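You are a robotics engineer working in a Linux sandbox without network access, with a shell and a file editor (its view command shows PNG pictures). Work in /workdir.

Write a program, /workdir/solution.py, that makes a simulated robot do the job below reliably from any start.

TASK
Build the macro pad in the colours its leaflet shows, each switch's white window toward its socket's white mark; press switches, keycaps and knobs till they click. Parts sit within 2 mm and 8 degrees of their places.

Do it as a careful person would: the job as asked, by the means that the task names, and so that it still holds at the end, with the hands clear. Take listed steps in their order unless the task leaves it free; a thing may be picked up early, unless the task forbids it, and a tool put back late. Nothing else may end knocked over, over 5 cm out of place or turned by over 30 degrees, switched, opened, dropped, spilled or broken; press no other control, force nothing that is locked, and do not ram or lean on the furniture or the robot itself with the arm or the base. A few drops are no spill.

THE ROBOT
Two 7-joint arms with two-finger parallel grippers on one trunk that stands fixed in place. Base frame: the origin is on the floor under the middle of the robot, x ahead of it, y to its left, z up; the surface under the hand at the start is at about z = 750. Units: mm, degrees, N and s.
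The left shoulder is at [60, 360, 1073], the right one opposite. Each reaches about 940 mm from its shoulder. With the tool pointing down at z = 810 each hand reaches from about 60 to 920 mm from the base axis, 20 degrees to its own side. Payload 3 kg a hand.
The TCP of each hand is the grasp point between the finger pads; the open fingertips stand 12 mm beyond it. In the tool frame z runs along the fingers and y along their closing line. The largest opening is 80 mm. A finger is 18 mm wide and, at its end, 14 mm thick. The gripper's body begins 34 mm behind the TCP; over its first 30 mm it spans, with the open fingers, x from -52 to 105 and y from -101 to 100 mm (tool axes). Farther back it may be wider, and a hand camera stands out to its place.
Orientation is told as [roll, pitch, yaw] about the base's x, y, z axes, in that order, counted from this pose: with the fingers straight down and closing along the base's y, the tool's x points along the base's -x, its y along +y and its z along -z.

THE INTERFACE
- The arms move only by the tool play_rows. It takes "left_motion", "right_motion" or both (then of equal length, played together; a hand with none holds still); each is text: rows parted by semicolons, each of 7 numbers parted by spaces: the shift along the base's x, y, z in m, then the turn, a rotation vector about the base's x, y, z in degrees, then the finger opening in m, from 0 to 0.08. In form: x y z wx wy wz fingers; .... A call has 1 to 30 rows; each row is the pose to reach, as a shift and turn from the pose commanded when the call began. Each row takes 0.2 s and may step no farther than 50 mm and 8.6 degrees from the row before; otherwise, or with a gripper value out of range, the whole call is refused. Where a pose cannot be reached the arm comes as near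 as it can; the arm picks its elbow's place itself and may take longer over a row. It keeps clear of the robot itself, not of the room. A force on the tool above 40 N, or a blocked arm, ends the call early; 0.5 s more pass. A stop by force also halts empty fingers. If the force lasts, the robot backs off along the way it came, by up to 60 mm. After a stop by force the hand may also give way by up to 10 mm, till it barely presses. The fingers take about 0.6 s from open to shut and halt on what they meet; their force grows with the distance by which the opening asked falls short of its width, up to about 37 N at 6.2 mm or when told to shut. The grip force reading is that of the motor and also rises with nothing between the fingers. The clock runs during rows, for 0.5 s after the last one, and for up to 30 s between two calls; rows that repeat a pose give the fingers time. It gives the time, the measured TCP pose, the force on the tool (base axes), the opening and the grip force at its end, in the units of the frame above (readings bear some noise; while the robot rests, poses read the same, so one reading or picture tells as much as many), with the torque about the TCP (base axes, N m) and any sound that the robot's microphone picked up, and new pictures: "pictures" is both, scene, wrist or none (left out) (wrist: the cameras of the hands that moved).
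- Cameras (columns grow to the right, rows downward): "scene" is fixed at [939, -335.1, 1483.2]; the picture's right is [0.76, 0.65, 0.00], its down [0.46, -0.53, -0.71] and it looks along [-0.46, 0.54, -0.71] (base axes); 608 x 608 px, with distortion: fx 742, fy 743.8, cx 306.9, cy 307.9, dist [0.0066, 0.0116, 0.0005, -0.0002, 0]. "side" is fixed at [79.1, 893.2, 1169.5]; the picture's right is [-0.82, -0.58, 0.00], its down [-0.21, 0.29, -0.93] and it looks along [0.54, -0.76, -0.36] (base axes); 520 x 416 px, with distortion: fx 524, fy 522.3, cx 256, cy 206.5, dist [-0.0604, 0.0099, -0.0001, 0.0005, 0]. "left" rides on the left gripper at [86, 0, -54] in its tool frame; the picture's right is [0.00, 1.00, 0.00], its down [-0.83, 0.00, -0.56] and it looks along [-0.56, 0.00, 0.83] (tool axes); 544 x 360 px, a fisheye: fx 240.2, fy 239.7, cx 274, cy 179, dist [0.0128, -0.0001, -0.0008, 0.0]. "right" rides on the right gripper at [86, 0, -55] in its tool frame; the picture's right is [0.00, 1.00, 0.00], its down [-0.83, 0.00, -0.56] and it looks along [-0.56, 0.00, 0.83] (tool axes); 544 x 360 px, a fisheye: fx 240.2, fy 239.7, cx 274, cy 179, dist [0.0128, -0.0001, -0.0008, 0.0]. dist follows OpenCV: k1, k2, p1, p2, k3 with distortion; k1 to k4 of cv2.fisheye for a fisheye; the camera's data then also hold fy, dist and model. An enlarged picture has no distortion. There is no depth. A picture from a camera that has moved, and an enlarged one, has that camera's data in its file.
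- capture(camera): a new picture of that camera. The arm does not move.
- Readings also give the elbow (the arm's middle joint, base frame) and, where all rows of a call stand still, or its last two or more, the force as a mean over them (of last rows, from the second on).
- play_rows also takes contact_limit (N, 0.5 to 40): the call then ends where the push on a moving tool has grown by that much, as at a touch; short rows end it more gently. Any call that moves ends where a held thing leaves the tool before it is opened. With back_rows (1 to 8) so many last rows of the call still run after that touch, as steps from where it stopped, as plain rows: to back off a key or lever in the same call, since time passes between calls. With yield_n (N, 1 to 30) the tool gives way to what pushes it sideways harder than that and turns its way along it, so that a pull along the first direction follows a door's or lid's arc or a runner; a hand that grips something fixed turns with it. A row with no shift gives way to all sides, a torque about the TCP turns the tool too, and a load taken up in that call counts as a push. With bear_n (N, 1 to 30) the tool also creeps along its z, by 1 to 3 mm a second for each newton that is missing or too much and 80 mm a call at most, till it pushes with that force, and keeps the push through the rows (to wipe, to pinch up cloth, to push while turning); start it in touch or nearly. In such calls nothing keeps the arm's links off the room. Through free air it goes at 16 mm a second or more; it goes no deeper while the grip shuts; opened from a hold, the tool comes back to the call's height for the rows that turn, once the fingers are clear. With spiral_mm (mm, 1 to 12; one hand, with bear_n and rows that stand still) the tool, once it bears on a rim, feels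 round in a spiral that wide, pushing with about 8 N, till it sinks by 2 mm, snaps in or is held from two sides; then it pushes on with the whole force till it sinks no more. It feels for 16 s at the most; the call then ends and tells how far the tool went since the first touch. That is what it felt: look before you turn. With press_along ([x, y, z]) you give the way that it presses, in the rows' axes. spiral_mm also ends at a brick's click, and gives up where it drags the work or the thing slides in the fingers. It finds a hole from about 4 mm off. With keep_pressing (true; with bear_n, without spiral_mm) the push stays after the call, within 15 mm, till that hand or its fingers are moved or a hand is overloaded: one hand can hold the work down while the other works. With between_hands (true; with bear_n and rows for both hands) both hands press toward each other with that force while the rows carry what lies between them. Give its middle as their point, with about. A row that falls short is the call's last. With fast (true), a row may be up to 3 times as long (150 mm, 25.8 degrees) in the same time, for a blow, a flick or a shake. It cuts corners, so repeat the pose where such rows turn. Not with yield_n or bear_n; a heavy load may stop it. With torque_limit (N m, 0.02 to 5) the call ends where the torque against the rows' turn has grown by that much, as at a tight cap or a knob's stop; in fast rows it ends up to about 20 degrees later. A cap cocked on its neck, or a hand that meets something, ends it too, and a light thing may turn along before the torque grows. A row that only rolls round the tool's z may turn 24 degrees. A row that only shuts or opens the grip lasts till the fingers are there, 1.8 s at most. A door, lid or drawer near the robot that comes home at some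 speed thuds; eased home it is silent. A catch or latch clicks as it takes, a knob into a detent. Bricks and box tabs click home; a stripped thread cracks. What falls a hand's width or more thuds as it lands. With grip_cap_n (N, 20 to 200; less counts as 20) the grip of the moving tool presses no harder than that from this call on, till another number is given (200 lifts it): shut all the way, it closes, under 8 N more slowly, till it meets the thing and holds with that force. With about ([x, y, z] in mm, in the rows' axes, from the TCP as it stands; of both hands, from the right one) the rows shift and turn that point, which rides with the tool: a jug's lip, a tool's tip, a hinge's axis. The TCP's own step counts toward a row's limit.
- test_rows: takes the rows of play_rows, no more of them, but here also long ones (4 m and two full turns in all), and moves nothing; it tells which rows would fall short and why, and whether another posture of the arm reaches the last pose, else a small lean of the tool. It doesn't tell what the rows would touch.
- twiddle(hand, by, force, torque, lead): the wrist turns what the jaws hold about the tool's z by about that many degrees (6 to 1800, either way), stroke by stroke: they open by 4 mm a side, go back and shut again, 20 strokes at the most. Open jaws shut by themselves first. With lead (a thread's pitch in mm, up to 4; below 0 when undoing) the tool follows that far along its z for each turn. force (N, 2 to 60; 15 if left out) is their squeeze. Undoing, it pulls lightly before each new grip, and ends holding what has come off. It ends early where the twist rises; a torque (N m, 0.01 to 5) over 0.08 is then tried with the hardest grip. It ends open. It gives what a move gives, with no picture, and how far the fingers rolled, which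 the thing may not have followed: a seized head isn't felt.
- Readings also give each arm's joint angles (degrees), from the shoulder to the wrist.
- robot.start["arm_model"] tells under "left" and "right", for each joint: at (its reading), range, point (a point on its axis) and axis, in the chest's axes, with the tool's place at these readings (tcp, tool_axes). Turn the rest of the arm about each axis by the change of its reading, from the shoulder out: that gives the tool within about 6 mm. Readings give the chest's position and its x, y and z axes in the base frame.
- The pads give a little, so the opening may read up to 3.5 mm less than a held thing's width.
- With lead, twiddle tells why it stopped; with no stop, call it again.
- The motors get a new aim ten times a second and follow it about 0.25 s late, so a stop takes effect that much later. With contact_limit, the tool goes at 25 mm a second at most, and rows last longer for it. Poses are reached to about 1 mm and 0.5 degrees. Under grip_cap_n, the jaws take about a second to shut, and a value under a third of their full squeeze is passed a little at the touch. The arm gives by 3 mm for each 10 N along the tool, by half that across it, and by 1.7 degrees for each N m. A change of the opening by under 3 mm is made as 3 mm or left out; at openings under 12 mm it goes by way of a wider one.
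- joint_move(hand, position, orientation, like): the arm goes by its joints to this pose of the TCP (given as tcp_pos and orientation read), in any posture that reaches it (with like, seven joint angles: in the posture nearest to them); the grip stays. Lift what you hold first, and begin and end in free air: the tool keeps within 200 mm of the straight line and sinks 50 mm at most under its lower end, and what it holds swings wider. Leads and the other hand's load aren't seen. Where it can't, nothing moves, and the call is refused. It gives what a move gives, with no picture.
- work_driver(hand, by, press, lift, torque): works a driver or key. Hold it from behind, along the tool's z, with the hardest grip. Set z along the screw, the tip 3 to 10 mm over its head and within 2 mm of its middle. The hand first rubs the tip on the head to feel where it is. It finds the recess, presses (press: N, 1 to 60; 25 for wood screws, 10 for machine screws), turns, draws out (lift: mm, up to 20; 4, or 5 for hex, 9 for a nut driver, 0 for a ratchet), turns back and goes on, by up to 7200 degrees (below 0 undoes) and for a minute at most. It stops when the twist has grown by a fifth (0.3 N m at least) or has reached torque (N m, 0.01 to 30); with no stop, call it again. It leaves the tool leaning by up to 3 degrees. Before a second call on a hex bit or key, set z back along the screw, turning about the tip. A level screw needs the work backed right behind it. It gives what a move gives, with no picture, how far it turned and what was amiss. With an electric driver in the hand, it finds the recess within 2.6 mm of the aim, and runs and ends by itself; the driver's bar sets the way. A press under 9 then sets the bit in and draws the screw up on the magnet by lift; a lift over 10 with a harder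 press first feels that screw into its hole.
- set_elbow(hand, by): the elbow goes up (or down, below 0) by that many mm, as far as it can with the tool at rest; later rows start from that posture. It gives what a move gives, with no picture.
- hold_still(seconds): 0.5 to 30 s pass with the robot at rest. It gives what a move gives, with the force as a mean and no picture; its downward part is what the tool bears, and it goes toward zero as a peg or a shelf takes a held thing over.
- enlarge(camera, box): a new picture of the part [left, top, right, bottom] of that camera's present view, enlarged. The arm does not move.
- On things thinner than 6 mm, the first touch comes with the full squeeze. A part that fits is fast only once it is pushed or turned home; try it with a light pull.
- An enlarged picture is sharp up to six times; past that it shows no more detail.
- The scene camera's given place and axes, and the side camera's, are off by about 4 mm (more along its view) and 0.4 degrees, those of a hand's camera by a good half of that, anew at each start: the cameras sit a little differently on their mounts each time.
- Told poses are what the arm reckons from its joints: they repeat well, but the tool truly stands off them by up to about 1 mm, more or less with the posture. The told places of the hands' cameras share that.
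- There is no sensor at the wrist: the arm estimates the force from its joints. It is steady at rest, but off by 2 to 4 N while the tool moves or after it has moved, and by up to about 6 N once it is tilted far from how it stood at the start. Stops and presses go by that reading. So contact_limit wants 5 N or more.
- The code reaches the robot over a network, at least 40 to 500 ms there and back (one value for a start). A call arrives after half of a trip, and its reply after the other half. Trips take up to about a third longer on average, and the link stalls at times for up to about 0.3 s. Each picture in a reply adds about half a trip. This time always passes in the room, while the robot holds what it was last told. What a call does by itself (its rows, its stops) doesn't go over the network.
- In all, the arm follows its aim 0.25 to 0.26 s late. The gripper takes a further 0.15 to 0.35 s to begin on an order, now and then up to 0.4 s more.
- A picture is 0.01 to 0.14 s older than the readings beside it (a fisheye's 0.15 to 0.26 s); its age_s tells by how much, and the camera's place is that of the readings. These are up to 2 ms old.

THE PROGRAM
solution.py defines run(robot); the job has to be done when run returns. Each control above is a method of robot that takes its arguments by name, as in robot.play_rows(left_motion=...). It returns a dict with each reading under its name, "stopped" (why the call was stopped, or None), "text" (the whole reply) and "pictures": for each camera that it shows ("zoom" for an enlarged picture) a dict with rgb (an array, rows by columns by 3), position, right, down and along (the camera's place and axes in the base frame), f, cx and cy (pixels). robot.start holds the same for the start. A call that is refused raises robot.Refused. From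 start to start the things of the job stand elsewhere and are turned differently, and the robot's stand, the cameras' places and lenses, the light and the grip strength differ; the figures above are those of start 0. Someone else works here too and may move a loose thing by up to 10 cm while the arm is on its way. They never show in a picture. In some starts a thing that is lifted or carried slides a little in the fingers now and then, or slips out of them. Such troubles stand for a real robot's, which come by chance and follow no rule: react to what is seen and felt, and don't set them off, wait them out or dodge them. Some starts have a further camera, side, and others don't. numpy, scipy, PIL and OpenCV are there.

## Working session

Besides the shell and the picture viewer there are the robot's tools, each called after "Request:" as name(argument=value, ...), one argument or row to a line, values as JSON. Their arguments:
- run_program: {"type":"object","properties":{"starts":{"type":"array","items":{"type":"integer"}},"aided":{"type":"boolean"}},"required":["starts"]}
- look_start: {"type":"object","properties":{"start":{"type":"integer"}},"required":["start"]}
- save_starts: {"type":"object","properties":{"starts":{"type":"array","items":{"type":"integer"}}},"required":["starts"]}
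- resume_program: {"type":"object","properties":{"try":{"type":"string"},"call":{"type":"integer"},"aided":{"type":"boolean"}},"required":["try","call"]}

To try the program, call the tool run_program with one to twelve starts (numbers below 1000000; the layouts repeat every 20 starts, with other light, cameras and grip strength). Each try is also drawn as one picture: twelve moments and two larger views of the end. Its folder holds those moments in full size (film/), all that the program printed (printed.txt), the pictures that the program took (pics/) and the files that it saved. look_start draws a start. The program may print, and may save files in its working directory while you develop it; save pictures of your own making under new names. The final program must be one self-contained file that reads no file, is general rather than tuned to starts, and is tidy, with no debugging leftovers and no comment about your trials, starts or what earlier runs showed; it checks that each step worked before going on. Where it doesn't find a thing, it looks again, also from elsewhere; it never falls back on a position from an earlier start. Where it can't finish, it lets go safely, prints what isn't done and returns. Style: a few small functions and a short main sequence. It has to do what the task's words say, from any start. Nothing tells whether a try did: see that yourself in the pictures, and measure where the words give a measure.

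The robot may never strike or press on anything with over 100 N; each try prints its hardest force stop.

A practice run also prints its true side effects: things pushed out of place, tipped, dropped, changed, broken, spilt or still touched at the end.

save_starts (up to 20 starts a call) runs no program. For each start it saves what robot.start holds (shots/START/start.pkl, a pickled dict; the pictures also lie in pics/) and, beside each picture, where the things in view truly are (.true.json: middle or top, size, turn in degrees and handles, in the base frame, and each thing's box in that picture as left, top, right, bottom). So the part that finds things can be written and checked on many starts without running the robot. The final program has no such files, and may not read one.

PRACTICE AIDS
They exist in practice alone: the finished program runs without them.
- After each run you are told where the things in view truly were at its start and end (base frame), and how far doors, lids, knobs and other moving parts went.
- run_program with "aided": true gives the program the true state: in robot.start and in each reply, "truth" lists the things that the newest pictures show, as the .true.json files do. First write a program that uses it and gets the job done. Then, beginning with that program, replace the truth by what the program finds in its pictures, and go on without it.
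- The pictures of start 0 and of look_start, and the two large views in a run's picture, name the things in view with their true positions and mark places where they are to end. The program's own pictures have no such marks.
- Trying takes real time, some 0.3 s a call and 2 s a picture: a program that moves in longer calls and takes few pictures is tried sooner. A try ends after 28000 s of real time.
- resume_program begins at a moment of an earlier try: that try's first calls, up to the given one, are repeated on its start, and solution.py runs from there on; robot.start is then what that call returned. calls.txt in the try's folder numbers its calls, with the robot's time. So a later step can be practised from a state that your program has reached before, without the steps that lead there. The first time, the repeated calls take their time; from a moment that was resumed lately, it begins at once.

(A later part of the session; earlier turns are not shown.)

```bash
cd /workdir/dev && cat src/b_see.py
```

```text
# Seeing

def camera_pose(picture):
    frame = np.eye(4)
    frame[:3] = np.array([picture[key] for key in ("right", "down", "along", "position")]).T
    return frame


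class View:
    """An enlarged picture with its camera's pose and the boxes that block its sight."""

    def __init__(self, picture, correction, blocks):
        self.rgb = picture["rgb"].astype(np.float32)
        self.focal, self.centre = picture["f"], np.array([picture["cx"], picture["cy"]])
        self.told = camera_pose(picture)
        self.pose, self.blocks = self.told @ correction, blocks

    def pixels(self, points, camera=None):
        local = apply(np.linalg.inv(self.pose if camera is None else camera), points)
        return self.centre + self.focal * local[..., :2] / np.maximum(local[..., 2:], 1)

    def colours(self, pixels):
        return cv2.remap(self.rgb, pixels.astype(np.float32), None, cv2.INTER_LINEAR, borderMode=cv2.BORDER_REPLICATE)

    def shows(self, points):
        pixels = self.pixels(points)
        seen = ((pixels > 2) & (pixels < np.array(self.rgb.shape[1::-1]) - 3)).all(-1)
        for frame, low, high in self.blocks:
            seen &= ~hidden(between(frame, self.pose)[:3, 3], apply(np.linalg.inv(frame), points), low, high)
        return seen

    def flat(self, frame, half):
        """The picture laid onto the frame's xy plane at 1 mm a pixel, each pixel's point, and if it is in sight."""
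        across = np.arange(-half, half + 1.0)
        points = apply(frame, np.stack(np.meshgrid(across, across, [0.0], indexing="ij"), -1)[:, :, 0])
        return self.colours(self.pixels(points)), points, self.shows(points)

    def at_height(self, point, height):
        eye = self.pose[:3, 3]
        return eye + (point - eye) * (height - eye[2]) / (point[2] - eye[2])


def find_edges(view, frame, edges, reach):
    """For each model edge in sight: its middle, the pixel where the picture has it, its normal, and if it was found."""
    edges = edges[view.shows(apply(frame, edges[:, :6].reshape(-1, 2, 3))).all(1)]
    if not len(edges):
        return np.zeros((0, 3)), np.zeros((0, 2)), np.zeros((0, 2)), np.zeros(0)
    ends = apply(frame, edges[:, :6].reshape(-1, 2, 3))
    pixels = view.pixels(ends)
    along = pixels[:, 1] - pixels[:, 0]
    normal = along[:, ::-1] * [-1, 1] / np.linalg.norm(along, axis=1, keepdims=True)
    per_mm = view.focal / ((ends.mean(1) - view.pose[:3, 3]) @ view.pose[:3, 2])[:, None]
    offsets = np.linspace(-reach, reach, 41)
    line = pixels[:, :1] + np.linspace(0.15, 0.85, 12)[:, None] * along[:, None]
    grid = line[:, :, None] + offsets[:, None] * (normal * per_mm)[:, None, None]
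    profiles = view.colours(grid.reshape(-1, 41, 2)).reshape(-1, 12, 41, 3).mean(1)
    blur = max(1.3, 2.4 / reach)
    slope = gaussian_filter1d(profiles, blur, axis=1, order=1, mode="nearest") * blur * 2.5
    strength = np.where(edges[:, 6:] == 0, np.linalg.norm(slope, axis=2), edges[:, 6:] * slope.mean(2))
    peaks = (strength[:, 1:-1] > strength[:, :-2]) & (strength[:, 1:-1] >= strength[:, 2:])
    best = (strength[:, 1:-1] * peaks * (1 - 0.6 * (offsets[1:-1] / reach) ** 2)).argmax(1) + 1
    before, top, after = (strength[np.arange(len(best)), best + k] for k in (-1, 0, 1))
    offset = offsets[best] + reach / 40 * (after - before) / np.maximum(2 * top - before - after, 1e-6)
    found = view.pixels(ends.mean(1)) + np.clip(offset, -reach, reach)[:, None] * normal * per_mm
    return (edges[:, :3] + edges[:, 3:6]) / 2, found, normal / per_mm, (top > 3) & (top >= before) & (top >= after)


def fit(views, model, start, spread, reaches=(4, 2, 1, 0.6)):
    """Fits a model's edges to the views and returns its pose and the share of edges that agree.

    spread tells how far its shift and turn, and then those of the camera on its mount, may be off; 0 locks one.
    """
    spread = np.r_[spread, np.zeros(12 - len(spread))]
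    free, change = spread > 0, np.zeros(12)
    cameras = [view.pose for view in views]

    def misfit(change):
        frame = nudged(start, change[:6])
        return np.concatenate([((view.pixels(apply(frame, points), nudged(camera, change[6:])) - found) * normal).sum(1)
                               for view, camera, (points, found, normal, _) in zip(views, cameras, hits)])

    for reach in reaches:
        frame = nudged(start, change[:6])
        hits = [find_edges(view, frame, model.edges(between(frame, view.pose)[:3, 3]), reach) for view in views]
        valid = np.concatenate([hit[3] for hit in hits])
        errors = misfit(change)
        slopes = np.array([misfit(change + 1e-3 * unit) - errors for unit in np.eye(12)[free]]).T / 1e-3
        step = np.zeros(free.sum())
        for width in reach * np.array([0.6, 0.4, 0.3, 0.2, 0.2, 0.2]):
            weighted = slopes.T * valid / (1 + ((errors + slopes @ step) / width) ** 2) / 0.2 ** 2
            step = -np.linalg.solve(weighted @ slopes + np.diag(spread[free] ** -2.0),
                                    weighted @ errors + change[free] / spread[free] ** 2)
        change[free] += step
        for view, camera in zip(views, cameras):
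            view.pose = nudged(camera, change[6:])
    agreeing = valid * np.exp(-0.5 * (misfit(change) / (0.4 * reaches[-1])) ** 2)
    return nudged(start, change[:6]), agreeing.sum() / (len(agreeing) + 1)


def best_of(fits):
    return max(fits, key=lambda result: result[1])


def log_slopes(picture):
    return np.gradient(cv2.GaussianBlur(np.log(picture + 15), None, 0.8), axis=(0, 1))


def closedness(picture, seen):
    """How clearly each pixel is ringed by an outline of a part's size."""
    down, right = log_slopes(picture)
    sides = []
    for angle in np.arange(16) * np.pi / 8:
        spoke = np.zeros((29, 29), np.uint8)
        for radius in range(7, 14):
            spoke[14 + round(radius * np.cos(angle)), 14 + round(radius * np.sin(angle))] = 1
        slope = np.linalg.norm(down * np.cos(angle) + right * np.sin(angle), axis=2) * seen
        sides.append(cv2.dilate(slope, spoke, borderValue=0))
    return cv2.GaussianBlur(np.sort(sides, axis=0)[1:6].mean(0).astype(np.float32), None, 2)


def peaks_of(score, least):
    peaks = np.argwhere((score == maximum_filter(score, 15)) & (score > least))
    return sorted(map(tuple, peaks), key=lambda peak: -score[peak])


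def patch_colour(picture, row, column, half=4):
    return np.median(picture[max(row - half, 0):row + half + 1, max(column - half, 0):column + half + 1], axis=(0, 1))


def colour_cost(colour, kind, name):
    """How far a colour is from the named one; shade counts for little."""
    ratio = np.log((colour + 0.05) / (np.array(COLOURS[kind.name][name]) + 0.05))
    shade = np.maximum(np.abs(ratio.mean(-1) + 0.15) - 0.15, 0)
    return ratio.std(-1) * 3 ** 0.5 + shade * (0.1 if kind is KNOB else 0.4)


def likeness(picture, seen, part, before=None):
    """How much the patch round each pixel looks like the part, by colour and size, and is new if before is given."""
    costs = {name: colour_cost(picture, part.kind, name) for name in COLOURS[part.kind.name]}
    alike = np.exp(-(costs[part.colour] / 0.22) ** 2) * (costs[part.colour] == np.min(list(costs.values()), axis=0))
    if before is not None:
        change = np.linalg.norm(np.log((picture + 0.08) / (before + 0.08)), axis=2)
        alike = np.maximum(alike, 0.3) * cv2.erode(np.clip(change / 0.2 - 0.5, 0, 1), np.ones((3, 3)))
    ringed = np.minimum(closedness(picture * 180, seen) / 0.08, 1)
    return cv2.GaussianBlur(cv2.blur(alike * seen, (13, 13)) * ringed ** 2, None, 2)


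class Pad:
    """The case with the parts that are in it so far."""

    def __init__(self):
        self.frame, self.parts = None, []

    def nominal(self):
        return raised(self.frame, PLATE - self.frame[2, 3])

    def place(self, part):
        return self.frame @ pose((*part.spot, part.kind.seat))

    def blocks(self):
        return [part.kind.block(self.place(part)) for part in self.parts]

    def heights(self, points):
        """How high the case and what is on it stand at these points."""
        local = apply(np.linalg.inv(self.frame), points)[..., :2]
        heights = np.where((np.abs(local) < (80, 47.5)).all(-1), PLATE, TABLE)
        fitted = [(part.spot, part.kind.half, part.kind.seat + part.kind.top) for part in self.parts]
        for spot, half, top in [(spot, 3, 12) for spot in SHAFTS] + fitted:
            heights = np.where((np.abs(local - spot) < half).all(-1), PLATE + top, heights)
        return heights

    def explains(self, point, kind):
        """Whether what looks like a loose part with its middle at the point belongs to the case or is fitted to it."""
        fitted = [part.kind.middle(self.place(part)) for part in self.parts if kind is SWITCH or part.kind is kind]
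        return point[2] < self.heights(point) - 7 or any(np.linalg.norm(middle - point) < 6 for middle in fitted)

    def edges(self, eye):
        edges = rectangle(0, 0, 0, 79.7, 47.2, 0, 8)
        edges = [edge for index, edge in enumerate(edges) if 0 < index % 8 < 7]
        for x, y in SOCKETS:
            edges += rectangle(x, y + 11.28, 0, 4.05, 1.48, -1)
            if not any(part.spot == (x, y) for part in self.parts):
                edges += rectangle(x, y, 0, 7.47, 7.47, 1)
        for part in {part.spot: part for part in self.parts}.values():
            origin = np.array([*part.spot, part.kind.seat])
            edges += list(part.kind.standing.edges(eye - origin)[::3] + [*origin, *origin, 0])
        return np.array(edges)

    def guesses(self, view, middle):
        """The frames at which the grid of sockets best matches the picture."""
        picture, points, seen = view.flat(pose((*middle, PLATE + 5)), 200)
        ringed, guesses = np.minimum(closedness(picture, seen), 0.12), []
        for yaw in range(0, 360, 3):
            shifts = np.round(apply(pose(yaw=yaw), np.c_[SOCKETS, np.zeros(8)])[:, :2]).astype(int)
            score = sum(np.roll(ringed, -shift, axis=(0, 1)) for shift in shifts)
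            guesses.append((pose((*points.reshape(-1, 3)[score.argmax(), :2], PLATE), yaw), score.max()))
        return [frame for frame, _ in sorted(guesses, key=lambda guess: -guess[1])[:16]]


def read_sheet(view, near):
    """Finds the leaflet's FROM ABOVE panel; returns the sheet's frame at its middle, or None."""
    facing = pose(near, -90) @ pose(roll=60)
    picture, points, seen = view.flat(facing, 300)
    value = picture.max(2)
    paper = cv2.morphologyEx(cv2.GaussianBlur(value, None, 1), cv2.MORPH_CLOSE, np.ones((81, 81), np.uint8))
    dark = np.uint8((value < 0.62 * paper) & seen)
    for contour in cv2.findContours(dark, cv2.RETR_LIST, cv2.CHAIN_APPROX_NONE)[0]:
        top, left, height, width = cv2.boundingRect(contour)
        if 55 < width < 140 and abs(width / height - 1.69) < 0.12 and cv2.contourArea(contour) > 0.88 * width * height:
            eye, middle = view.pose[:3, 3], points[left:left + width, top:top + height].mean((0, 1))
            facing[:3, 3] = eye + (middle - eye) * 91 / width
            return facing
    return None


def printed_names(view, sheet, kind, spots):
    """The names of the colours that are printed at these spots of the sheet."""
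    picture = view.flat(sheet, 220)[0]
    paper = patch_colour(picture, 220, 220 + 36)
    colours = [patch_colour(picture, 220 + round(u), 220 + round(v), 2) / paper for u, v in spots]
    names = list(COLOURS[kind.name])
    costs = np.array([[colour_cost(colour, kind, name) for name in names] for colour in colours])
    chosen = linear_sum_assignment(costs)
    note("printed", kind.name, costs[chosen])  #D
    return [names[index] for index in chosen[1]] if costs[chosen].max() < 0.5 else []


def sheet_parts(view, sheet):
    """All parts in the order of the leaflet's steps."""
    rows = printed_names(view, sheet, SWITCH, [(-166, 190), (-66, 190)])
    parts = [Part(SWITCH, name, spot) for name, spot in zip(np.repeat(rows, 4), SOCKETS)]
    for kind, spots in ((KEYCAP, SOCKETS), (KNOB, SHAFTS)):
        names = printed_names(view, sheet, kind, np.array(spots) * 0.567)
        parts += [Part(kind, name, spot) for name, spot in zip(names, spots)]
    return parts


def wooden(picture):
    hue, saturation, _ = cv2.split(cv2.cvtColor(picture / 255, cv2.COLOR_RGB2HSV))
    return (hue > 18) & (hue < 50) & (saturation > 0.38)


def trays_in(picture, seen):
    """Which pixels lie inside a tray, and the colour that white has there, judged by the wood."""
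    wood = cv2.morphologyEx(np.uint8(seen & wooden(picture)), cv2.MORPH_OPEN, np.ones((3, 3)))
    trays = np.zeros_like(wood)
    for contour in cv2.findContours(wood, cv2.RETR_EXTERNAL, cv2.CHAIN_APPROX_SIMPLE)[0]:
        if min(cv2.minAreaRect(contour)[1]) > 60:
            cv2.fillConvexPoly(trays, cv2.convexHull(contour), 1)
    white = np.median(picture[wood & trays > 0], axis=0) / WOOD if trays.any() else None
    return cv2.erode(trays, np.ones((19, 19))), white


def edginess(view, frame, half):
    """Where the frame's xy plane shows sharp edges, at 1 mm a pixel; what is out of sight counts as one."""
    picture, _, seen = view.flat(frame, half)
    return np.float32((np.linalg.norm(log_slopes(picture), axis=(0, 3)) > 0.08) | ~seen)


def crowding(view, grasp, kind):
    """How much stands where the fingers would come down."""
    edges = edginess(view, pose((*grasp[:2, 3], grasp[2, 3] - 8), yaw_of(grasp)), 26)[17:36]
    width = 23 - round(kind.half)
    return max(edges[:, :width].mean(), edges[:, -width:].mean())


def relief(views, pad, middle):
    """Points round a fallen part, each as high as the case, a tray's rim or a neighbour in the tray stands there."""
    level = pose((*middle[:2], RIM))
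    layers = [view.flat(level, 40) for view in views]
    if middle[2] < PLATE:
        taken = [wooden(picture) | ~seen for picture, _, seen in layers]
    else:
        taken = [edginess(view, level, 40) > 0 for view in views]
    points = layers[0][1]
    heights = pad.heights(points)
    points[..., 2] = np.where(np.all(taken, axis=0) & (heights == TABLE), RIM, heights)
    return points.reshape(-1, 3)


def hollow(view, frame, kind):
    """Whether the top of a cap or knob at this pose shows the hole of an underside."""
    grey = view.flat(frame @ pose((0, 0, kind.top)), 6)[0].mean(2)
    around = min(side.mean() for side in (grey[5:8, :2], grey[5:8, -2:], grey[:2, 5:8], grey[-2:, 5:8]))
    return kind is not SWITCH and grey[5:8, 5:8].mean() < 0.83 * around


def coloured(view, white, frame, part, tolerance):
    """Whether what is at this pose has the part's colour."""
    colour = view.flat(pose(part.kind.middle(frame)), 7)[0].mean((0, 1)) / white
    least = min(colour_cost(colour, part.kind, name) for name in COLOURS[part.kind.name])
    return colour_cost(colour, part.kind, part.colour) < min(least + 0.08, tolerance)


def fit_standing(views, kind, frame, heights, yaws=(0,)):
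    """Fits an upright part that the first view shows at the frame, from each of these heights and yaws."""
    middle = kind.middle(frame)
    starts = [pose(views[0].at_height(middle, height + kind.top / 2) - (0, 0, kind.top / 2), yaw_of(frame) + yaw)
              for height in heights for yaw in yaws]
    return best_of(fit(views, kind.standing, start, [4, 4, 6, 0, 0, 10 * (kind is not KNOB)]) for start in starts)


def rough_pose(view, kind, point):
    """The pose of a part that stands near the point, from one picture taken from above."""
    picture, points, seen = view.flat(pose(point), 36)
    ringed = closedness(picture, seen) * seen * np.exp(-(np.linalg.norm(points - point, axis=2) / 20) ** 2)
    middle = points.reshape(-1, 3)[ringed.argmax()]
    return fit_standing([view], kind, pose(middle - (0, 0, kind.top / 2)), (PLATE + 8, TABLE + 5), kind.yaws)


def middle_of(views, white, part, ray):
    """Where along a line of sight the views agree on something that looks like the part."""
    best = []
    for point in ray:
        layers = [view.flat(pose(point), 24) for view in views]
        points = layers[0][1]
        score = sum(likeness(picture / white, seen, part) for picture, _, seen in layers)
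        score *= np.exp(-(np.linalg.norm(points - point, axis=2) / 10) ** 2)
        best.append((points.reshape(-1, 3)[score.argmax()], score.max()))
    return best_of(best)[0]


def lying_pose(views, kind, middle):
    """The pose of a part that may lie any way up, and how well it fits."""
    spread = [4, 4, 4, 15, 15, 15 * (kind is not KNOB)]
    starts = [pose(middle, yaw, tilt) @ pose((0, 0, -kind.top / 2))
              for tilt in (0, 45, 90, 135, 180) for yaw in range(0, 360 if tilt % 180 else 90, 18)]
    rough = sorted((fit(views, kind.lying, start, spread, (4, 2.5, 1.2)) for start in starts), key=lambda one: -one[1])
    frame, quality = best_of(fit(views, kind.lying, start, spread, (2, 1, 0.6)) for start, _ in rough[:8])
    flip = pose((0, 0, kind.top), pitch=180)
    if kind is not SWITCH and abs(frame[2, 2]) > 0.8:
        frame = frame if frame[2, 2] > 0 else frame @ flip
        frame = frame @ flip if hollow(views[0], frame, kind) else frame
    return frame, quality
```

```bash
cd /workdir/dev && cat src/c_move.py
```

```text
# Moving

class Hand:
    """One arm with its gripper and camera. Its frame has the base's axes when the fingers point down."""

    def __init__(self, robot, name):
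        self.robot, self.name, self.side = robot, name, 1 if name == "left" else -1
        self.reply, self.lens = robot.start, robot.start["pictures"][name]
        self.aim, self.opening, self.clicked = self.pose, 80, False
        self.mount, self.correction = between(self.pose, camera_pose(self.lens)), np.eye(4)
        self.white, self.parted_at = np.full(3, 200.0), None

    @property
    def pose(self):
        roll, pitch, yaw = self.reply[self.name + "_orientation"]
        return pose(self.reply[self.name + "_tcp_pos"], yaw, pitch, roll)

    @property
    def gap(self):
        return self.reply[self.name + "_finger_gap"]

    @property
    def loaded(self):
        return self.opening == 0 and self.gap > 12

    def distance(self, point):
        return np.hypot(point[0] - 60, point[1] - 360 * self.side)

    def twist(self, frame):
        """How far the wrist stands from the middle of its range at this pose."""
        bearing = np.degrees(np.arctan2(frame[1, 3] - 360 * self.side, frame[0, 3] - 60))
        return wrap(yaw_of(frame) - bearing + 45 * self.side)

    def move(self, target=None, opening=None, step=40, rest=1, **options):
        """One straight move; tells whether the hand arrived."""
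        target, start, loaded = self.aim if target is None else target, self.pose, self.loaded
        self.opening = self.opening if opening is None else opening
        shift = target[:3, 3] - self.aim[:3, 3]
        turn = Rotation.from_matrix(target[:3, :3] @ self.aim[:3, :3].T).as_rotvec(degrees=True)
        count = min(int(max(np.linalg.norm(shift) / step, np.linalg.norm(turn) / 8)) + 1, 30 - rest)
        shares = np.minimum(np.arange(1, count + rest + 1) / count, 1)
        rows = [[*share * shift / 1000, *share * turn, self.opening / 1000] for share in shares]
        motion = "; ".join(" ".join(f"{value:.6f}" for value in row) for row in rows)
        self.reply = self.robot.play_rows(**{self.name + "_motion": motion}, **options)
        self.clicked |= any(line.startswith("heard") and ("snap" in line or "click" in line)
                            for line in self.reply["text"].splitlines())
        if loaded and not self.loaded:
            way = (self.pose - start)[:2, 3]
            self.parted_at = self.pose[:2, 3] - way * min(STOPPING_WAY / (np.linalg.norm(way) + 1), 1)
        arrived = not self.reply["stopped"] and np.linalg.norm((self.pose - target)[:3, 3]) < 2.5
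        log_move(self, target, options)  #D
        self.aim = target if arrived else self.pose
        return arrived

    def rise(self):
        if self.aim[2, 3] < TRAVEL - 1:
            self.move(raised(self.aim, TRAVEL - self.aim[2, 3]), step=20, rest=0)

    def travel(self, target, opening=None):
        """Goes to the target by a way that clears the trays and keeps within the wrist's range."""
        self.rise()
        above = raised(target, max(TRAVEL - target[2, 3], 0))
        swing = wrap(yaw_of(above) - yaw_of(self.aim), self.twist(above) - self.twist(self.aim))
        if abs(swing) > 150:
            self.move(pose((self.aim + above)[:3, 3] / 2, yaw_of(self.aim) + swing / 2), opening, rest=0)
        arrived = self.move(above, opening, rest=2)
        return arrived and (target[2, 3] >= TRAVEL or self.move(target, step=5, rest=2, contact_limit=10))

    def settle(self, target):
        """Takes out what is left between the hand and a target close by."""
        for _ in range(2):
            error = (target - self.pose)[:3, 3]
            if np.abs(error[:2]).max() < 0.35 and np.abs(target - self.pose)[:3, :3].max() < 0.015:
                break
            self.move(pose(self.aim[:3, 3] + error - target[:3, 3]) @ target, step=5)

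    def lower(self, height, force=7, step=2):
        """Goes straight down to this height or till it touches; returns how far above the height it ended."""
        self.move(raised(self.aim, height - self.pose[2, 3]), step=step, contact_limit=force)
        return self.pose[2, 3] - height

    def close_on(self, grasp, kind, spare):
        """Comes down on a part from just above it and shuts the fingers; tells whether it holds it."""
        above = raised(grasp, kind.top + 6)
        self.move(above, opening=2 * kind.half + spare, step=5, rest=3, contact_limit=10)
        self.settle(above)
        if self.lower(grasp[2, 3], step=3) > 2 or np.linalg.norm((self.pose - grasp)[:2, 3]) > 2.5:
            note("BLOCKED", self.pose[2, 3] - grasp[2, 3])  #D
            return False
        self.move(opening=0, rest=2)
        if not self.holds(kind):
            note("MISSED", self.gap)  #D
            self.release()
        return self.opening == 0

    def holds(self, kind):
        return self.opening == 0 and abs(self.gap + 0.85 - 2 * kind.half) < 1.3

    def release(self):
        self.move(opening=self.gap + 5, rest=2)

    def set_down(self, target):
        """Lowers what the hand holds till it touches, near the target, and lets it go."""
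        self.travel(raised(target, 16))
        self.lower(target[2, 3] - 6)
        self.release()

    def park(self):
        home = pose((420, 450 * self.side, 1020))
        if not np.allclose(self.aim, home):
            self.travel(home)

    def look(self, points, blocks=()):
        """An enlarged picture round the points."""
        local = apply(np.linalg.inv(self.pose @ self.mount @ self.correction), points)
        off_axis = np.linalg.norm(local[:, :2], axis=1, keepdims=True)
        angle = np.arctan2(off_axis, local[:, 2:])
        radius = angle if self.lens.get("model") == "fisheye" else np.tan(np.minimum(angle, 1.3))
        pixels = [self.lens["cx"], self.lens["cy"]] + self.lens["f"] * radius * local[:, :2] / off_axis
        size = np.array(self.lens["rgb"].shape[1::-1])
        low, high = np.clip(pixels.min(0), 0, size - 40), np.clip(pixels.max(0), 40, size)
        box = [int(value) for value in (*low, *np.maximum(high, low + 40))]
        picture = self.robot.enlarge(camera=self.name, box=box)["pictures"]["zoom"]
        fingers = [(self.pose @ pose(yaw=yaw) @ pose((0, self.gap / 2, 0)), np.array(low), np.array(high))
                   for yaw in (0, 180) for low, high in (((-10, 1, -12.5), (10, 16, 16)), ((-13, 10, 8), (13, 45, 50)))]
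        view = View(picture, self.correction, fingers + list(blocks))  #D
        keep(view, self)  #D
        return View(picture, self.correction, fingers + list(blocks))
```

```bash
cd /workdir/dev && cat src/d_job.py; cat src/z_debug.py
```

```text
# Getting ready

class Bench:
    """The two hands and what is known of the case, the leaflet and the table."""

    def __init__(self, robot):
        self.left, self.right = Hand(robot, "left"), Hand(robot, "right")
        self.pad, self.sheet, self.free_spot, self.ready, self.last_spot = Pad(), None, None, [], {}

    def take(self, hand):
        (self.right if hand is self.left else self.left).park()
        return hand

    def nearest(self, *points):
        return self.take(min(self.ready, key=lambda hand: max(hand.distance(point) for point in points)))

    def clearance(self, frame):
        """The room between the gripper's body and the leaflet."""
        body = [[x, y * side, 34] for x, y in ((25, 100), (-25, 100), (52, 25), (-105, 25)) for side in (1, -1)]
        points = apply(between(self.sheet, frame), body)
        return np.where((points[:, 0] > -385) & (points[:, 0] < 85), points[:, 2], 100).min()

    def room(self):
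        """The least clearance over the places of the case."""
        return min(max(self.clearance(self.pad.frame @ pose((*spot, 12), turn)) for turn in (0, 180))
                   for spot in SOCKETS + SHAFTS)

    def strain(self, hand, frame):
        twist = abs(hand.twist(frame))
        return twist / 10 + max(twist - 135, 0) * 3 + OUT_OF_RANGE * (twist > 157) + max(4 - self.clearance(frame), 0) * 10


def survey(hand, spot):
    hand.travel(pose((*spot, 1030), 0, 20))
    return hand.look(box_corners(pose((*spot, PLATE)), 180, 180))


def find_pad(hand, pad):
    spots = SEARCH_SPOTS + [(500, 20), (500, 220)]
    for spot in spots if pad.frame is None else [pad.frame[:2, 3]] + spots:
        view = survey(hand, spot)
        frame, quality = best_of(fit([view], pad, guess, [5, 5, 3, 0, 0, 4], (6, 4, 2, 1.2))
                                 for guess in pad.guesses(view, spot))
        note("find_pad", frame, quality); show("find", view, frame, pad)  #D
        if quality > 0.55:
            pad.frame = pose((*view.at_height(frame[:3, 3], PLATE)[:2], PLATE), yaw_of(frame))
            return
    raise Stuck("the case is not to be seen")


def read_leaflet(bench):
    hand, (x, y) = bench.take(bench.left), bench.pad.frame[:2, 3]
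    for back, aside in ((20, 0), (50, -60), (50, 60), (90, -130), (90, 130)):
        hand.travel(pose((x - back, y + aside, 930), 0, -30), opening=80)
        view = hand.look(box_corners(pose((x + 190, y + aside, 860)), 0, 240, -130, 130))
        bench.sheet = read_sheet(view, (x + 190, y, 860))
        parts = [] if bench.sheet is None else sheet_parts(view, bench.sheet)
        if len(parts) == 2 * len(SOCKETS) + len(SHAFTS):
            return parts
    raise Stuck("the leaflet cannot be read")


def calibrate(hand, pad):
    """Learns how the hand's camera truly sits, from four views of the case; tells whether they agreed."""
    for _ in range(3):
        views, middle = [], apply(pad.frame, (-10, 0, 0))
        for yaw, pitch, ahead, up in ((45, 0, 0, 70), (0, 30, 20, 110), (0, -15, -40, 70), (-90, 0, 0, 70)):
            hand.travel(pose(middle, yaw * hand.side) @ pose((ahead, 0, up), 0, pitch), opening=80)
            views.append(hand.look(box_corners(pad.frame @ pose((-15, 0, 0)), 60, 42)))
        frame, quality = fit(views, pad, pad.nominal(), [5, 5, 0.14, 0, 0, 3, 4, 4, 4, 0.3, 0.3, 0.3], (7, 5, 3, 1.5, 0.8))
        note("calibrate", hand.name, frame, quality, between(views[0].told, views[0].pose)[:3, 3])  #D
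        if min(fit([view], pad, frame, [0.1, 0.1, 0.1], (0.8,))[1] for view in views) > 0.5:
            pad.frame, hand.correction = frame, between(views[0].told, views[0].pose)
            return True
        find_pad(hand, pad)
    return False


def ready_hands(bench):
    for hand in (bench.right, bench.left):
        if hand.distance(bench.pad.frame[:3, 3]) < 740 and calibrate(bench.take(hand), bench.pad):
            bench.ready.append(hand)
    if not bench.ready:
        raise Stuck("the hands' cameras cannot measure the case")


def make_room(bench):
    """Draws the case a little nearer, by the fingertips behind it, so that the gripper clears the leaflet."""
    pad, hand = bench.pad, bench.nearest(bench.pad.frame[:3, 3])
    find_pad(hand, pad)
    rim = apply(pad.frame, np.array(rectangle(0, 0, 0, 80, 47.5, 0, 40))[:, :3])
    behind = rim[np.abs(rim[:, 1] - pad.frame[1, 3]) < 16, 0].max() + 11
    hook = pose((behind, pad.frame[1, 3], PLATE + 7.5), pitch=-20)
    note("ROOM", bench.room(), bench.clearance(hook))  #D
    hand.travel(raised(hook, 14), opening=0)
    if hand.lower(hook[2, 3]) < 2:
        hand.move(pose((np.clip(bench.room() - 18, -48, 0), 0, 0)) @ hand.aim, step=4, contact_limit=25)
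    find_pad(hand, pad)
    note("ROOM after", bench.room())  #D


# Picking up

def sightings(bench, part, spot, where):
    """Points round the spot where something like the part lies, the likeliest first."""
    hand = bench.nearest(spot)
    picture, points, seen = survey(hand, spot).flat(pose((*spot, PLATE + 13)), 200)
    in_tray, white = trays_in(picture, seen)
    hand.white = hand.white if white is None else white
    score = likeness(picture / hand.white, seen, part)
    if where == "close":
        score *= np.exp(-(np.linalg.norm(points[..., :2] - spot, axis=2) / 110) ** 2)
    note("sightings", part.colour, where, [(int(100 * score[p]), *map(int, points[p][:2])) for p in peaks_of(score, 0.05)[:6]])  #D
    return [points[peak] for peak in peaks_of(score, 0.12 if where == "trays" else 0.05)
            if (in_tray[peak] if where == "trays" else points[peak][0] > 270)
            and not bench.pad.explains(points[peak], part.kind)
            and bench.clearance(pose(points[peak] + (45, 0, 55))) > 5][:4]


def choose_grasp(bench, hand, part, found, view):
    """The part's pose, turned to suit the best grasp, and the hand's pose relative to that; None if there is none."""
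    options = [((found, None), -OUT_OF_RANGE)]
    for quarter in (0, 180) if part.kind is SWITCH else (0, 90, 180, 270):
        turned = found if part.kind is SWITCH else found @ pose(yaw=quarter)
        grip = pose((0, 0, part.kind.grip), quarter if part.kind is SWITCH else 0)
        at_end = min(bench.strain(hand, bench.pad.place(part) @ pose(yaw=turn) @ grip) for turn in part.kind.turns)
        cost = at_end + bench.strain(hand, turned @ grip) + 200 * crowding(view, turned @ grip, part.kind)
        note("  option", quarter, cost, crowding(view, turned @ grip, part.kind), bench.clearance(turned @ grip))  #D
        options.append(((turned, grip), -cost))
    return best_of(options)[0]


def grasp_standing(bench, hand, part, point):
    """Takes the part if it stands upright at the point; returns its pose in the hand, or None."""
    kind = part.kind
    hand.travel(pose(point + (45, 0, 55)), opening=2 * kind.half + 25)
    views = [hand.look(box_corners(pose(point), 36, 36))]
    found, quality = rough_pose(views[0], kind, point)
    note("rough", found, quality); show("rough", views[0], found, kind.standing)  #D
    if (quality < (0.58 if kind is KNOB else 0.68) or hollow(views[0], found, kind)
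            or bench.pad.explains(found[:3, 3], kind) or not coloured(views[0], hand.white, found, part, 0.4)):
        note("REFUSED", hollow(views[0], found, kind), bench.pad.explains(found[:3, 3], kind), coloured(views[0], hand.white, found, part, 0.4)) if quality > 0.68 else 0  #D
        return None
    found, grip = choose_grasp(bench, hand, part, found, views[0])
    if grip is None:
        return None
    hand.travel(raised(found @ grip, max(26, PLATE + 25 - found[2, 3])))
    views.append(hand.look(box_corners(found, 22, 22, -8, 24)))
    found, quality = fit_standing(views, kind, found, range(TABLE, TABLE + 45, 6))
    note("fine", found, quality); show("fine", views[1], found, kind.standing)  #D
    if quality < (0.5 if kind is KNOB else 0.6) or not hand.close_on(found @ grip, kind, 3):
        return None
    held = between(hand.pose, found)
    note("held", held, hand.gap)  #D
    return pose((held[0, 3] * (kind is not KNOB), 0, held[2, 3]), yaw_of(grip))


def find_free_spot(hand):
    """The middle of the emptiest stretch of table in front of the case."""
    middle = np.array([*FRONT_SPOTS[0], TABLE])
    clutter = cv2.blur(edginess(survey(hand, FRONT_SPOTS[0]), pose(middle), 200), (181, 181))
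    shifts = [(x, y) for y in (0, -50, 50, -100, 100) for x in (0, -30)]
    note("free", np.array([100 * clutter[200 + x, 200 + y] for x, y in shifts]))  #D
    return middle + (*min(shifts, key=lambda shift: round(clutter[200 + shift[0], 200 + shift[1]], 2)), 0)


def lying_grasps(bench, hand, kind, found, view):
    """Hand poses that take a fallen part by two of its sides, the best first. On the free spot the hand may lean."""
    middle, options = apply(found, (0, 0, kind.top / 2)), []
    lowest = apply(found, np.vstack(kind.lying.solids))[:, 2].min()
    may_lean = bool(np.linalg.norm(middle - bench.free_spot) < 60)
    for across in (found[:3, 0], -found[:3, 0], found[:3, 1], -found[:3, 1]):
        level = pose(middle, np.degrees(np.arctan2(-across[0], across[1])))
        leaning = np.clip(np.mean(LEANS) + lean_of(between(level, found)) / 2, *LEANS)
        for pitch, aside in [(leaning, 0)] * may_lean + [(0, 0), (0, 5), (0, -5)]:
            grasp = level @ pose(pitch=pitch) @ pose((aside, 0, 8))
            grasp[2, 3] = max(grasp[2, 3], lowest + (16.8 if pitch else 13.5))
            cost = bench.strain(hand, grasp) + 200 * crowding(view, grasp, kind) + abs(aside) - 30 * bool(pitch)
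            if abs(across[2]) < 0.75 and cost < OUT_OF_RANGE:
                options.append((grasp, cost + 100 * abs(across[2])))
    return [grasp for grasp, _ in sorted(options, key=lambda option: option[1])]


def turn_up(bench, hand, part, point):
    """Moves a fallen or hemmed-in part to the free spot and turns it toward upright; tells whether it did."""
    kind, views = part.kind, []
    for yaw, ahead in ((0, 45), (-70, 0), (50, 0)):
        hand.travel(pose((point[0] + ahead, point[1], TRAVEL + 15), yaw * hand.side), opening=2 * kind.half + 25)
        views.append(hand.look(box_corners(pose(point), 34, 34, -30, 5)))
    found, quality = lying_pose(views, kind, middle_of(views, hand.white, part, point))
    note("LYING", found, quality, "tilt", np.degrees(np.arccos(min(found[2, 2], 1)))); show("lying", views[0], found, kind.lying)  #D
    if (quality < 0.56 or bench.pad.explains(apply(found, (0, 0, kind.top / 2)), kind)
            or not coloured(views[0], hand.white, found, part, 0.9 if kind is SWITCH else 0.4)):
        return False
    if bench.free_spot is None:
        bench.free_spot = find_free_spot(hand)
    for grasp in lying_grasps(bench, hand, kind, found, views[0])[:5]:
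        if hand.travel(raised(grasp, 30)) and hand.close_on(grasp, kind, 6):
            pitch = np.clip(-lean_of(between(hand.pose, found)), *LEANS)
            note("TURN", grasp, pitch)  #D
            hand.set_down(pose(bench.free_spot + (0, 0, 15), -55 * hand.side, pitch))
            return True
        if hand.gap < 10:
            break
    return False


def pick(bench, part, lost_at):
    """Seeks the part close to where it was lost, if it was, then in the trays, then anywhere.

    Returns the hand that took it and its pose there, or None.
    """
    spots = [bench.last_spot.get(part.kind.name, SEARCH_SPOTS[1 if part.kind is SWITCH else 2])] + SEARCH_SPOTS
    searches = [(lost_at, "close")] * (lost_at is not None) + [(spot, "trays") for spot in spots[:2]]
    for spot, where in searches + [(spot, "anywhere") for spot in spots + FRONT_SPOTS]:
        for point in sightings(bench, part, spot, where):
            hand = bench.nearest(point, bench.pad.place(part)[:3, 3])
            for _ in range(6):
                held = grasp_standing(bench, hand, part, point)
                if held is not None:
                    if where == "trays":
                        bench.last_spot[part.kind.name] = point[:2] - (20, 0)
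                    return hand, held
                if where == "trays" or not turn_up(bench, hand, part, point):
                    break
                point = bench.free_spot + (0, 0, 25)
    return None


# Fitting

def track_pad(hand, pad, blocks):
    """Measures the case anew from where the hand is; tells whether it was still there."""
    view = hand.look(box_corners(pad.frame, 80, 48), pad.blocks() + blocks)
    frame, quality = fit([view], pad, pad.nominal(), [4, 4, 0.5, 0, 0, 3], (5, 3, 1.5, 0.8))
    note("track", frame, quality); show("track", view, frame, pad)  #D
    if quality > 0.55:
        pad.frame = frame
    return quality > 0.55


def pose_in_hand(hand, kind, held):
    """Measures how the part sits in the fingers, where it may have slid."""
    view = hand.look(box_corners(hand.pose @ held, 16, 16, -6, 14))
    starts = [raised(hand.pose @ held, -slide) for slide in (0, 1.5, 3, 4.5, 6)]
    frame, quality = best_of(fit([view], kind.standing, start, [0.3, 0.3, 1, 0, 0.7], (1.2, 0.8)) for start in starts)
    note("in hand", between(held, between(hand.pose, frame)), quality, hand.gap); show("held", view, frame, kind.standing)  #D
    return between(hand.pose, frame) if quality > 0.55 else held


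def seat_pose(bench, hand, part, held):
    poses = [bench.pad.place(part) @ pose(yaw=turn) @ np.linalg.inv(held) for turn in part.kind.turns]
    return min(poses, key=lambda frame: bench.strain(hand, frame))


def feel_in(hand, kind, seat):
    """Lowers the part into its seat. Where it meets the rim, it lifts and tries a little to the other side."""
    hand.settle(raised(seat, hand.pose[2, 3] - seat[2, 3]))
    for most in np.linspace(2.3, min(kind.entry - 1, 4), 5):
        above = hand.lower(seat[2, 3] - 3) - 3
        miss = (hand.pose - seat)[:2, 3]
        note("TOUCH", kind.name, above, between(seat, hand.pose), hand.gap)  #D
        if np.linalg.norm(miss) > 3 or not -2 < above < 13 or not hand.holds(kind):
            return False
        if above < most or hand.pose[2, 3] < PLATE + FINGERTIP + 0.8:
            return True
        hand.move(raised(hand.aim, 3), step=3)
        hand.settle(pose((*-0.6 * miss / (np.linalg.norm(miss) + 1e-6), hand.pose[2, 3] - seat[2, 3])) @ seat)
    return False


def insert(bench, hand, part, held):
    """Carries the part to its place and sets it in; tells whether it went in."""
    kind = part.kind
    for _ in range(4):
        hand.travel(raised(seat_pose(bench, hand, part, held), 44 - kind.seat))
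        if not hand.holds(kind):
            note("DROP", part.colour, kind.name, hand.pose)  #D
            return False
        if not track_pad(hand, bench.pad, [kind.block(hand.pose @ held)]):
            find_pad(hand, bench.pad)
            if bench.room() < -5 or bench.strain(hand, seat_pose(bench, hand, part, held)) > OUT_OF_RANGE:
                return False
            continue
        hand.move(raised(seat_pose(bench, hand, part, held), kind.entry + 9), step=5, rest=2, contact_limit=10)
        held, hand.clicked = pose_in_hand(hand, kind, held), False
        if feel_in(hand, kind, seat_pose(bench, hand, part, held)):
            return True
    return False


def press(hand, pad, part):
    """Lets go of the part and pushes on its top with the shut fingers; tells whether it clicked home."""
    top = pose(pad.place(part)[:3, 3] + (0, 0, part.kind.crown + FINGERTIP), yaw_of(hand.aim))
    hand.release()
    hand.move(raised(top, 8), step=10, rest=0)
    hand.move(opening=0, rest=0)
    on_top = abs(hand.lower(top[2, 3] - 14, 14, step=1.5) - 15) < 4.5
    note("PRESS", part.kind.name, 14, hand.clicked, hand.pose[2, 3] - top[2, 3])  #D
    for force in (22, 27, 30):
        if on_top and not hand.clicked:
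            hand.move(rest=5, bear_n=force)
            note("PRESS", part.kind.name, force, hand.clicked, hand.pose[2, 3] - top[2, 3])  #D
    if on_top and not hand.clicked:
        hand.move(raised(hand.aim, -3.5), step=0.5, rest=4)
        note("PRESS", part.kind.name, 36, hand.clicked, hand.pose[2, 3] - top[2, 3])  #D
    hand.move(raised(hand.aim, 34), step=17, rest=0)
    return on_top and hand.clicked


def sits(hand, pad, part):
    """Whether a picture shows the part home at its place."""
    place = pad.place(part)
    hand.move(pose(place[:3, 3] + (0, 0, 40), yaw_of(hand.aim)), opening=30, step=12, rest=3)
    view = hand.look(box_corners(place, 20, 20, 0, 12), pad.blocks())
    frame, quality = fit([view], part.kind.standing, place, [0.3, 0.6, 2, 0, 0, 3], (3, 1.5, 0.8))
    note("SITS", part.kind.name, between(place, frame), quality); show("sits", view, frame, part.kind.standing)  #D
    return quality > 0.6 and np.abs(between(place, frame)[:2, 3]).max() < 1.3 and abs((frame - place)[2, 3]) < 0.7


def fit_part(bench, part, hand, held):
    """Fits the part that the hand has just taken, or puts it back; tells whether it is home."""
    origin = hand.aim
    try:
        return insert(bench, hand, part, held) and (press(hand, bench.pad, part) or sits(hand, bench.pad, part))
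    finally:
        if hand.loaded:
            hand.set_down(origin)


def install(bench, part):
    lost_at = None
    for attempt in range(4):
        note("=====", part.colour, part.kind.name, part.spot); dump(bench, part, attempt)  #D
        if attempt:
            find_pad(bench.nearest(bench.pad.frame[:3, 3]), bench.pad)
        if bench.room() < 0:
            make_room(bench)
        taken = pick(bench, part, lost_at)
        if taken and fit_part(bench, part, *taken):
            bench.pad.parts.append(part)
            return
        lost_at = taken[0].parted_at if taken else lost_at
    raise Stuck(f"the {part.colour} {part.kind.name} could not be {'fitted' if taken else 'picked up'}")


def run(robot):
    bench, parts = Bench(robot), []
    try:
        find_pad(bench.take(bench.left), bench.pad)
        parts = read_leaflet(bench)
        ready_hands(bench)
        _ALL[:] = parts  #D
        for part in parts:
            install(bench, part)
        print("The macro pad is built.")
    except (Stuck, robot.Refused) as trouble:
        missing = [f"{part.colour} {part.kind.name}" for part in parts if part not in bench.pad.parts]
        print(f"Not finished: {trouble}. Still to fit: {', '.join(missing) or 'all parts'}.")
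    final_look(bench)  #D
    bench.left.park()
    bench.right.park()


import os, pickle, time
np.set_printoptions(suppress=True, linewidth=250, precision=2)
_LOG = []; _N = [0, 0]
def _f(a):
    if isinstance(a, np.ndarray) and a.shape == (4, 4):
        r = Rotation.from_matrix(a[:3, :3]).as_euler("xyz", degrees=True)
        return "[%.2f %.2f %.2f|r%.1f p%.1f y%.1f]" % (*a[:3, 3], *r)
    if isinstance(a, (float, np.floating)): return "%.2f" % a
    return str(a)
def note(*a):
    if not _LOG: _LOG.append(open("log.txt", "w"))
    print("#%d" % _N[1], *[_f(x) for x in a], file=_LOG[0], flush=True)
def log_move(h, target, options):
    r = h.reply
    extra = [l[:110] for l in r["text"].split("\n") if l and not l.startswith(("left_", "right_", "chest", "t:", "left j", "right j", "stops so", "truth"))]
    note("   .", h.name[0], "t%.0f" % r["t"], h.pose, "err", (h.pose - target)[:3, 3], "gap", h.gap, "F", r[h.name + "_force"], options or "", extra or "")
def show(tag, v, frame, model):
    im = np.clip(v.rgb, 0, 255).astype(np.uint8).copy(); E = model.edges(between(frame, v.pose)[:3, 3])
    P, F, N, ok = find_edges(v, frame, E, .8); q = v.pixels(apply(frame, P)) if len(P) else []
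    for a, b, n, o in zip(q, F, N, ok):
        t = np.array([n[1], -n[0]]); t = t / np.linalg.norm(t) * 4; good = o and abs((a - b) @ n) < .35
        cv2.line(im, tuple(np.int32((a - t) * 16)), tuple(np.int32((a + t) * 16)), (0, 255, 0) if good else (255, 0, 255), 1, cv2.LINE_AA, 4)
    name = "%03d_%s" % (_N[1], tag); cv2.putText(im, name, (5, 15), 0, .5, (255, 255, 0))
    cv2.imwrite("o" + name + ".jpg", im[..., ::-1])
    pickle.dump(frame, open("f" + name + ".pkl", "wb"))
def keep(v, h):
    pickle.dump(dict(rgb=cv2.imencode(".jpg", v.rgb[..., ::-1].astype(np.uint8), [1, 97, cv2.IMWRITE_JPEG_SAMPLING_FACTOR, cv2.IMWRITE_JPEG_SAMPLING_FACTOR_444])[1], focal=v.focal, centre=v.centre, told=v.told, pose=v.pose, blocks=v.blocks, hand=h.pose, gap=h.gap, name=h.name, truth=_T[0]), open("v%03d.pkl" % _N[1], "wb"))
_T = [None]; _ALL = []
def dump(b, part, attempt):
    plain = lambda p: (p.kind.name, str(p.colour), p.spot)
    pickle.dump(dict(frame=b.pad.frame, done=[plain(p) for p in b.pad.parts], todo=[plain(p) for p in _ALL[_ALL.index(part):]], all=[plain(p) for p in _ALL], sheet=b.sheet, free=b.free_spot, last=b.last_spot,
                     ready=[h.name for h in b.ready], hands={h.name: (h.correction, h.white, h.opening, h.aim) for h in (b.left, b.right)}), open("s%03d.pkl" % _N[1], "wb"))
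def final_look(b):
    if b.pad.frame is None: return
    h = b.take(b.left); m = b.pad.frame[:3, 3]
    h.travel(pose(m + (10, 0, 110), 0, 10), opening=80); v = h.look(box_corners(b.pad.frame, 85, 55)); cv2.imwrite("final.jpg", v.rgb[..., ::-1].astype(np.uint8))
_run = run
def run(robot):
    first = dict(robot.start)
    if "left" not in first["pictures"] or "right" not in first["pictures"]:
        first["pictures"] = {n: robot.capture(camera=n)["pictures"][n] for n in ("left", "right")}
    class Proxy:
        start, Refused = first, robot.Refused
        def __getattr__(self, name):
            def call(**k):
                _N[1] += 1
                r = getattr(robot, name)(**k); _T[0] = r.get("truth") or _T[0]
                return r
            return call
    _T.append(robot.start.get('truth') or []); _run(Proxy())
```

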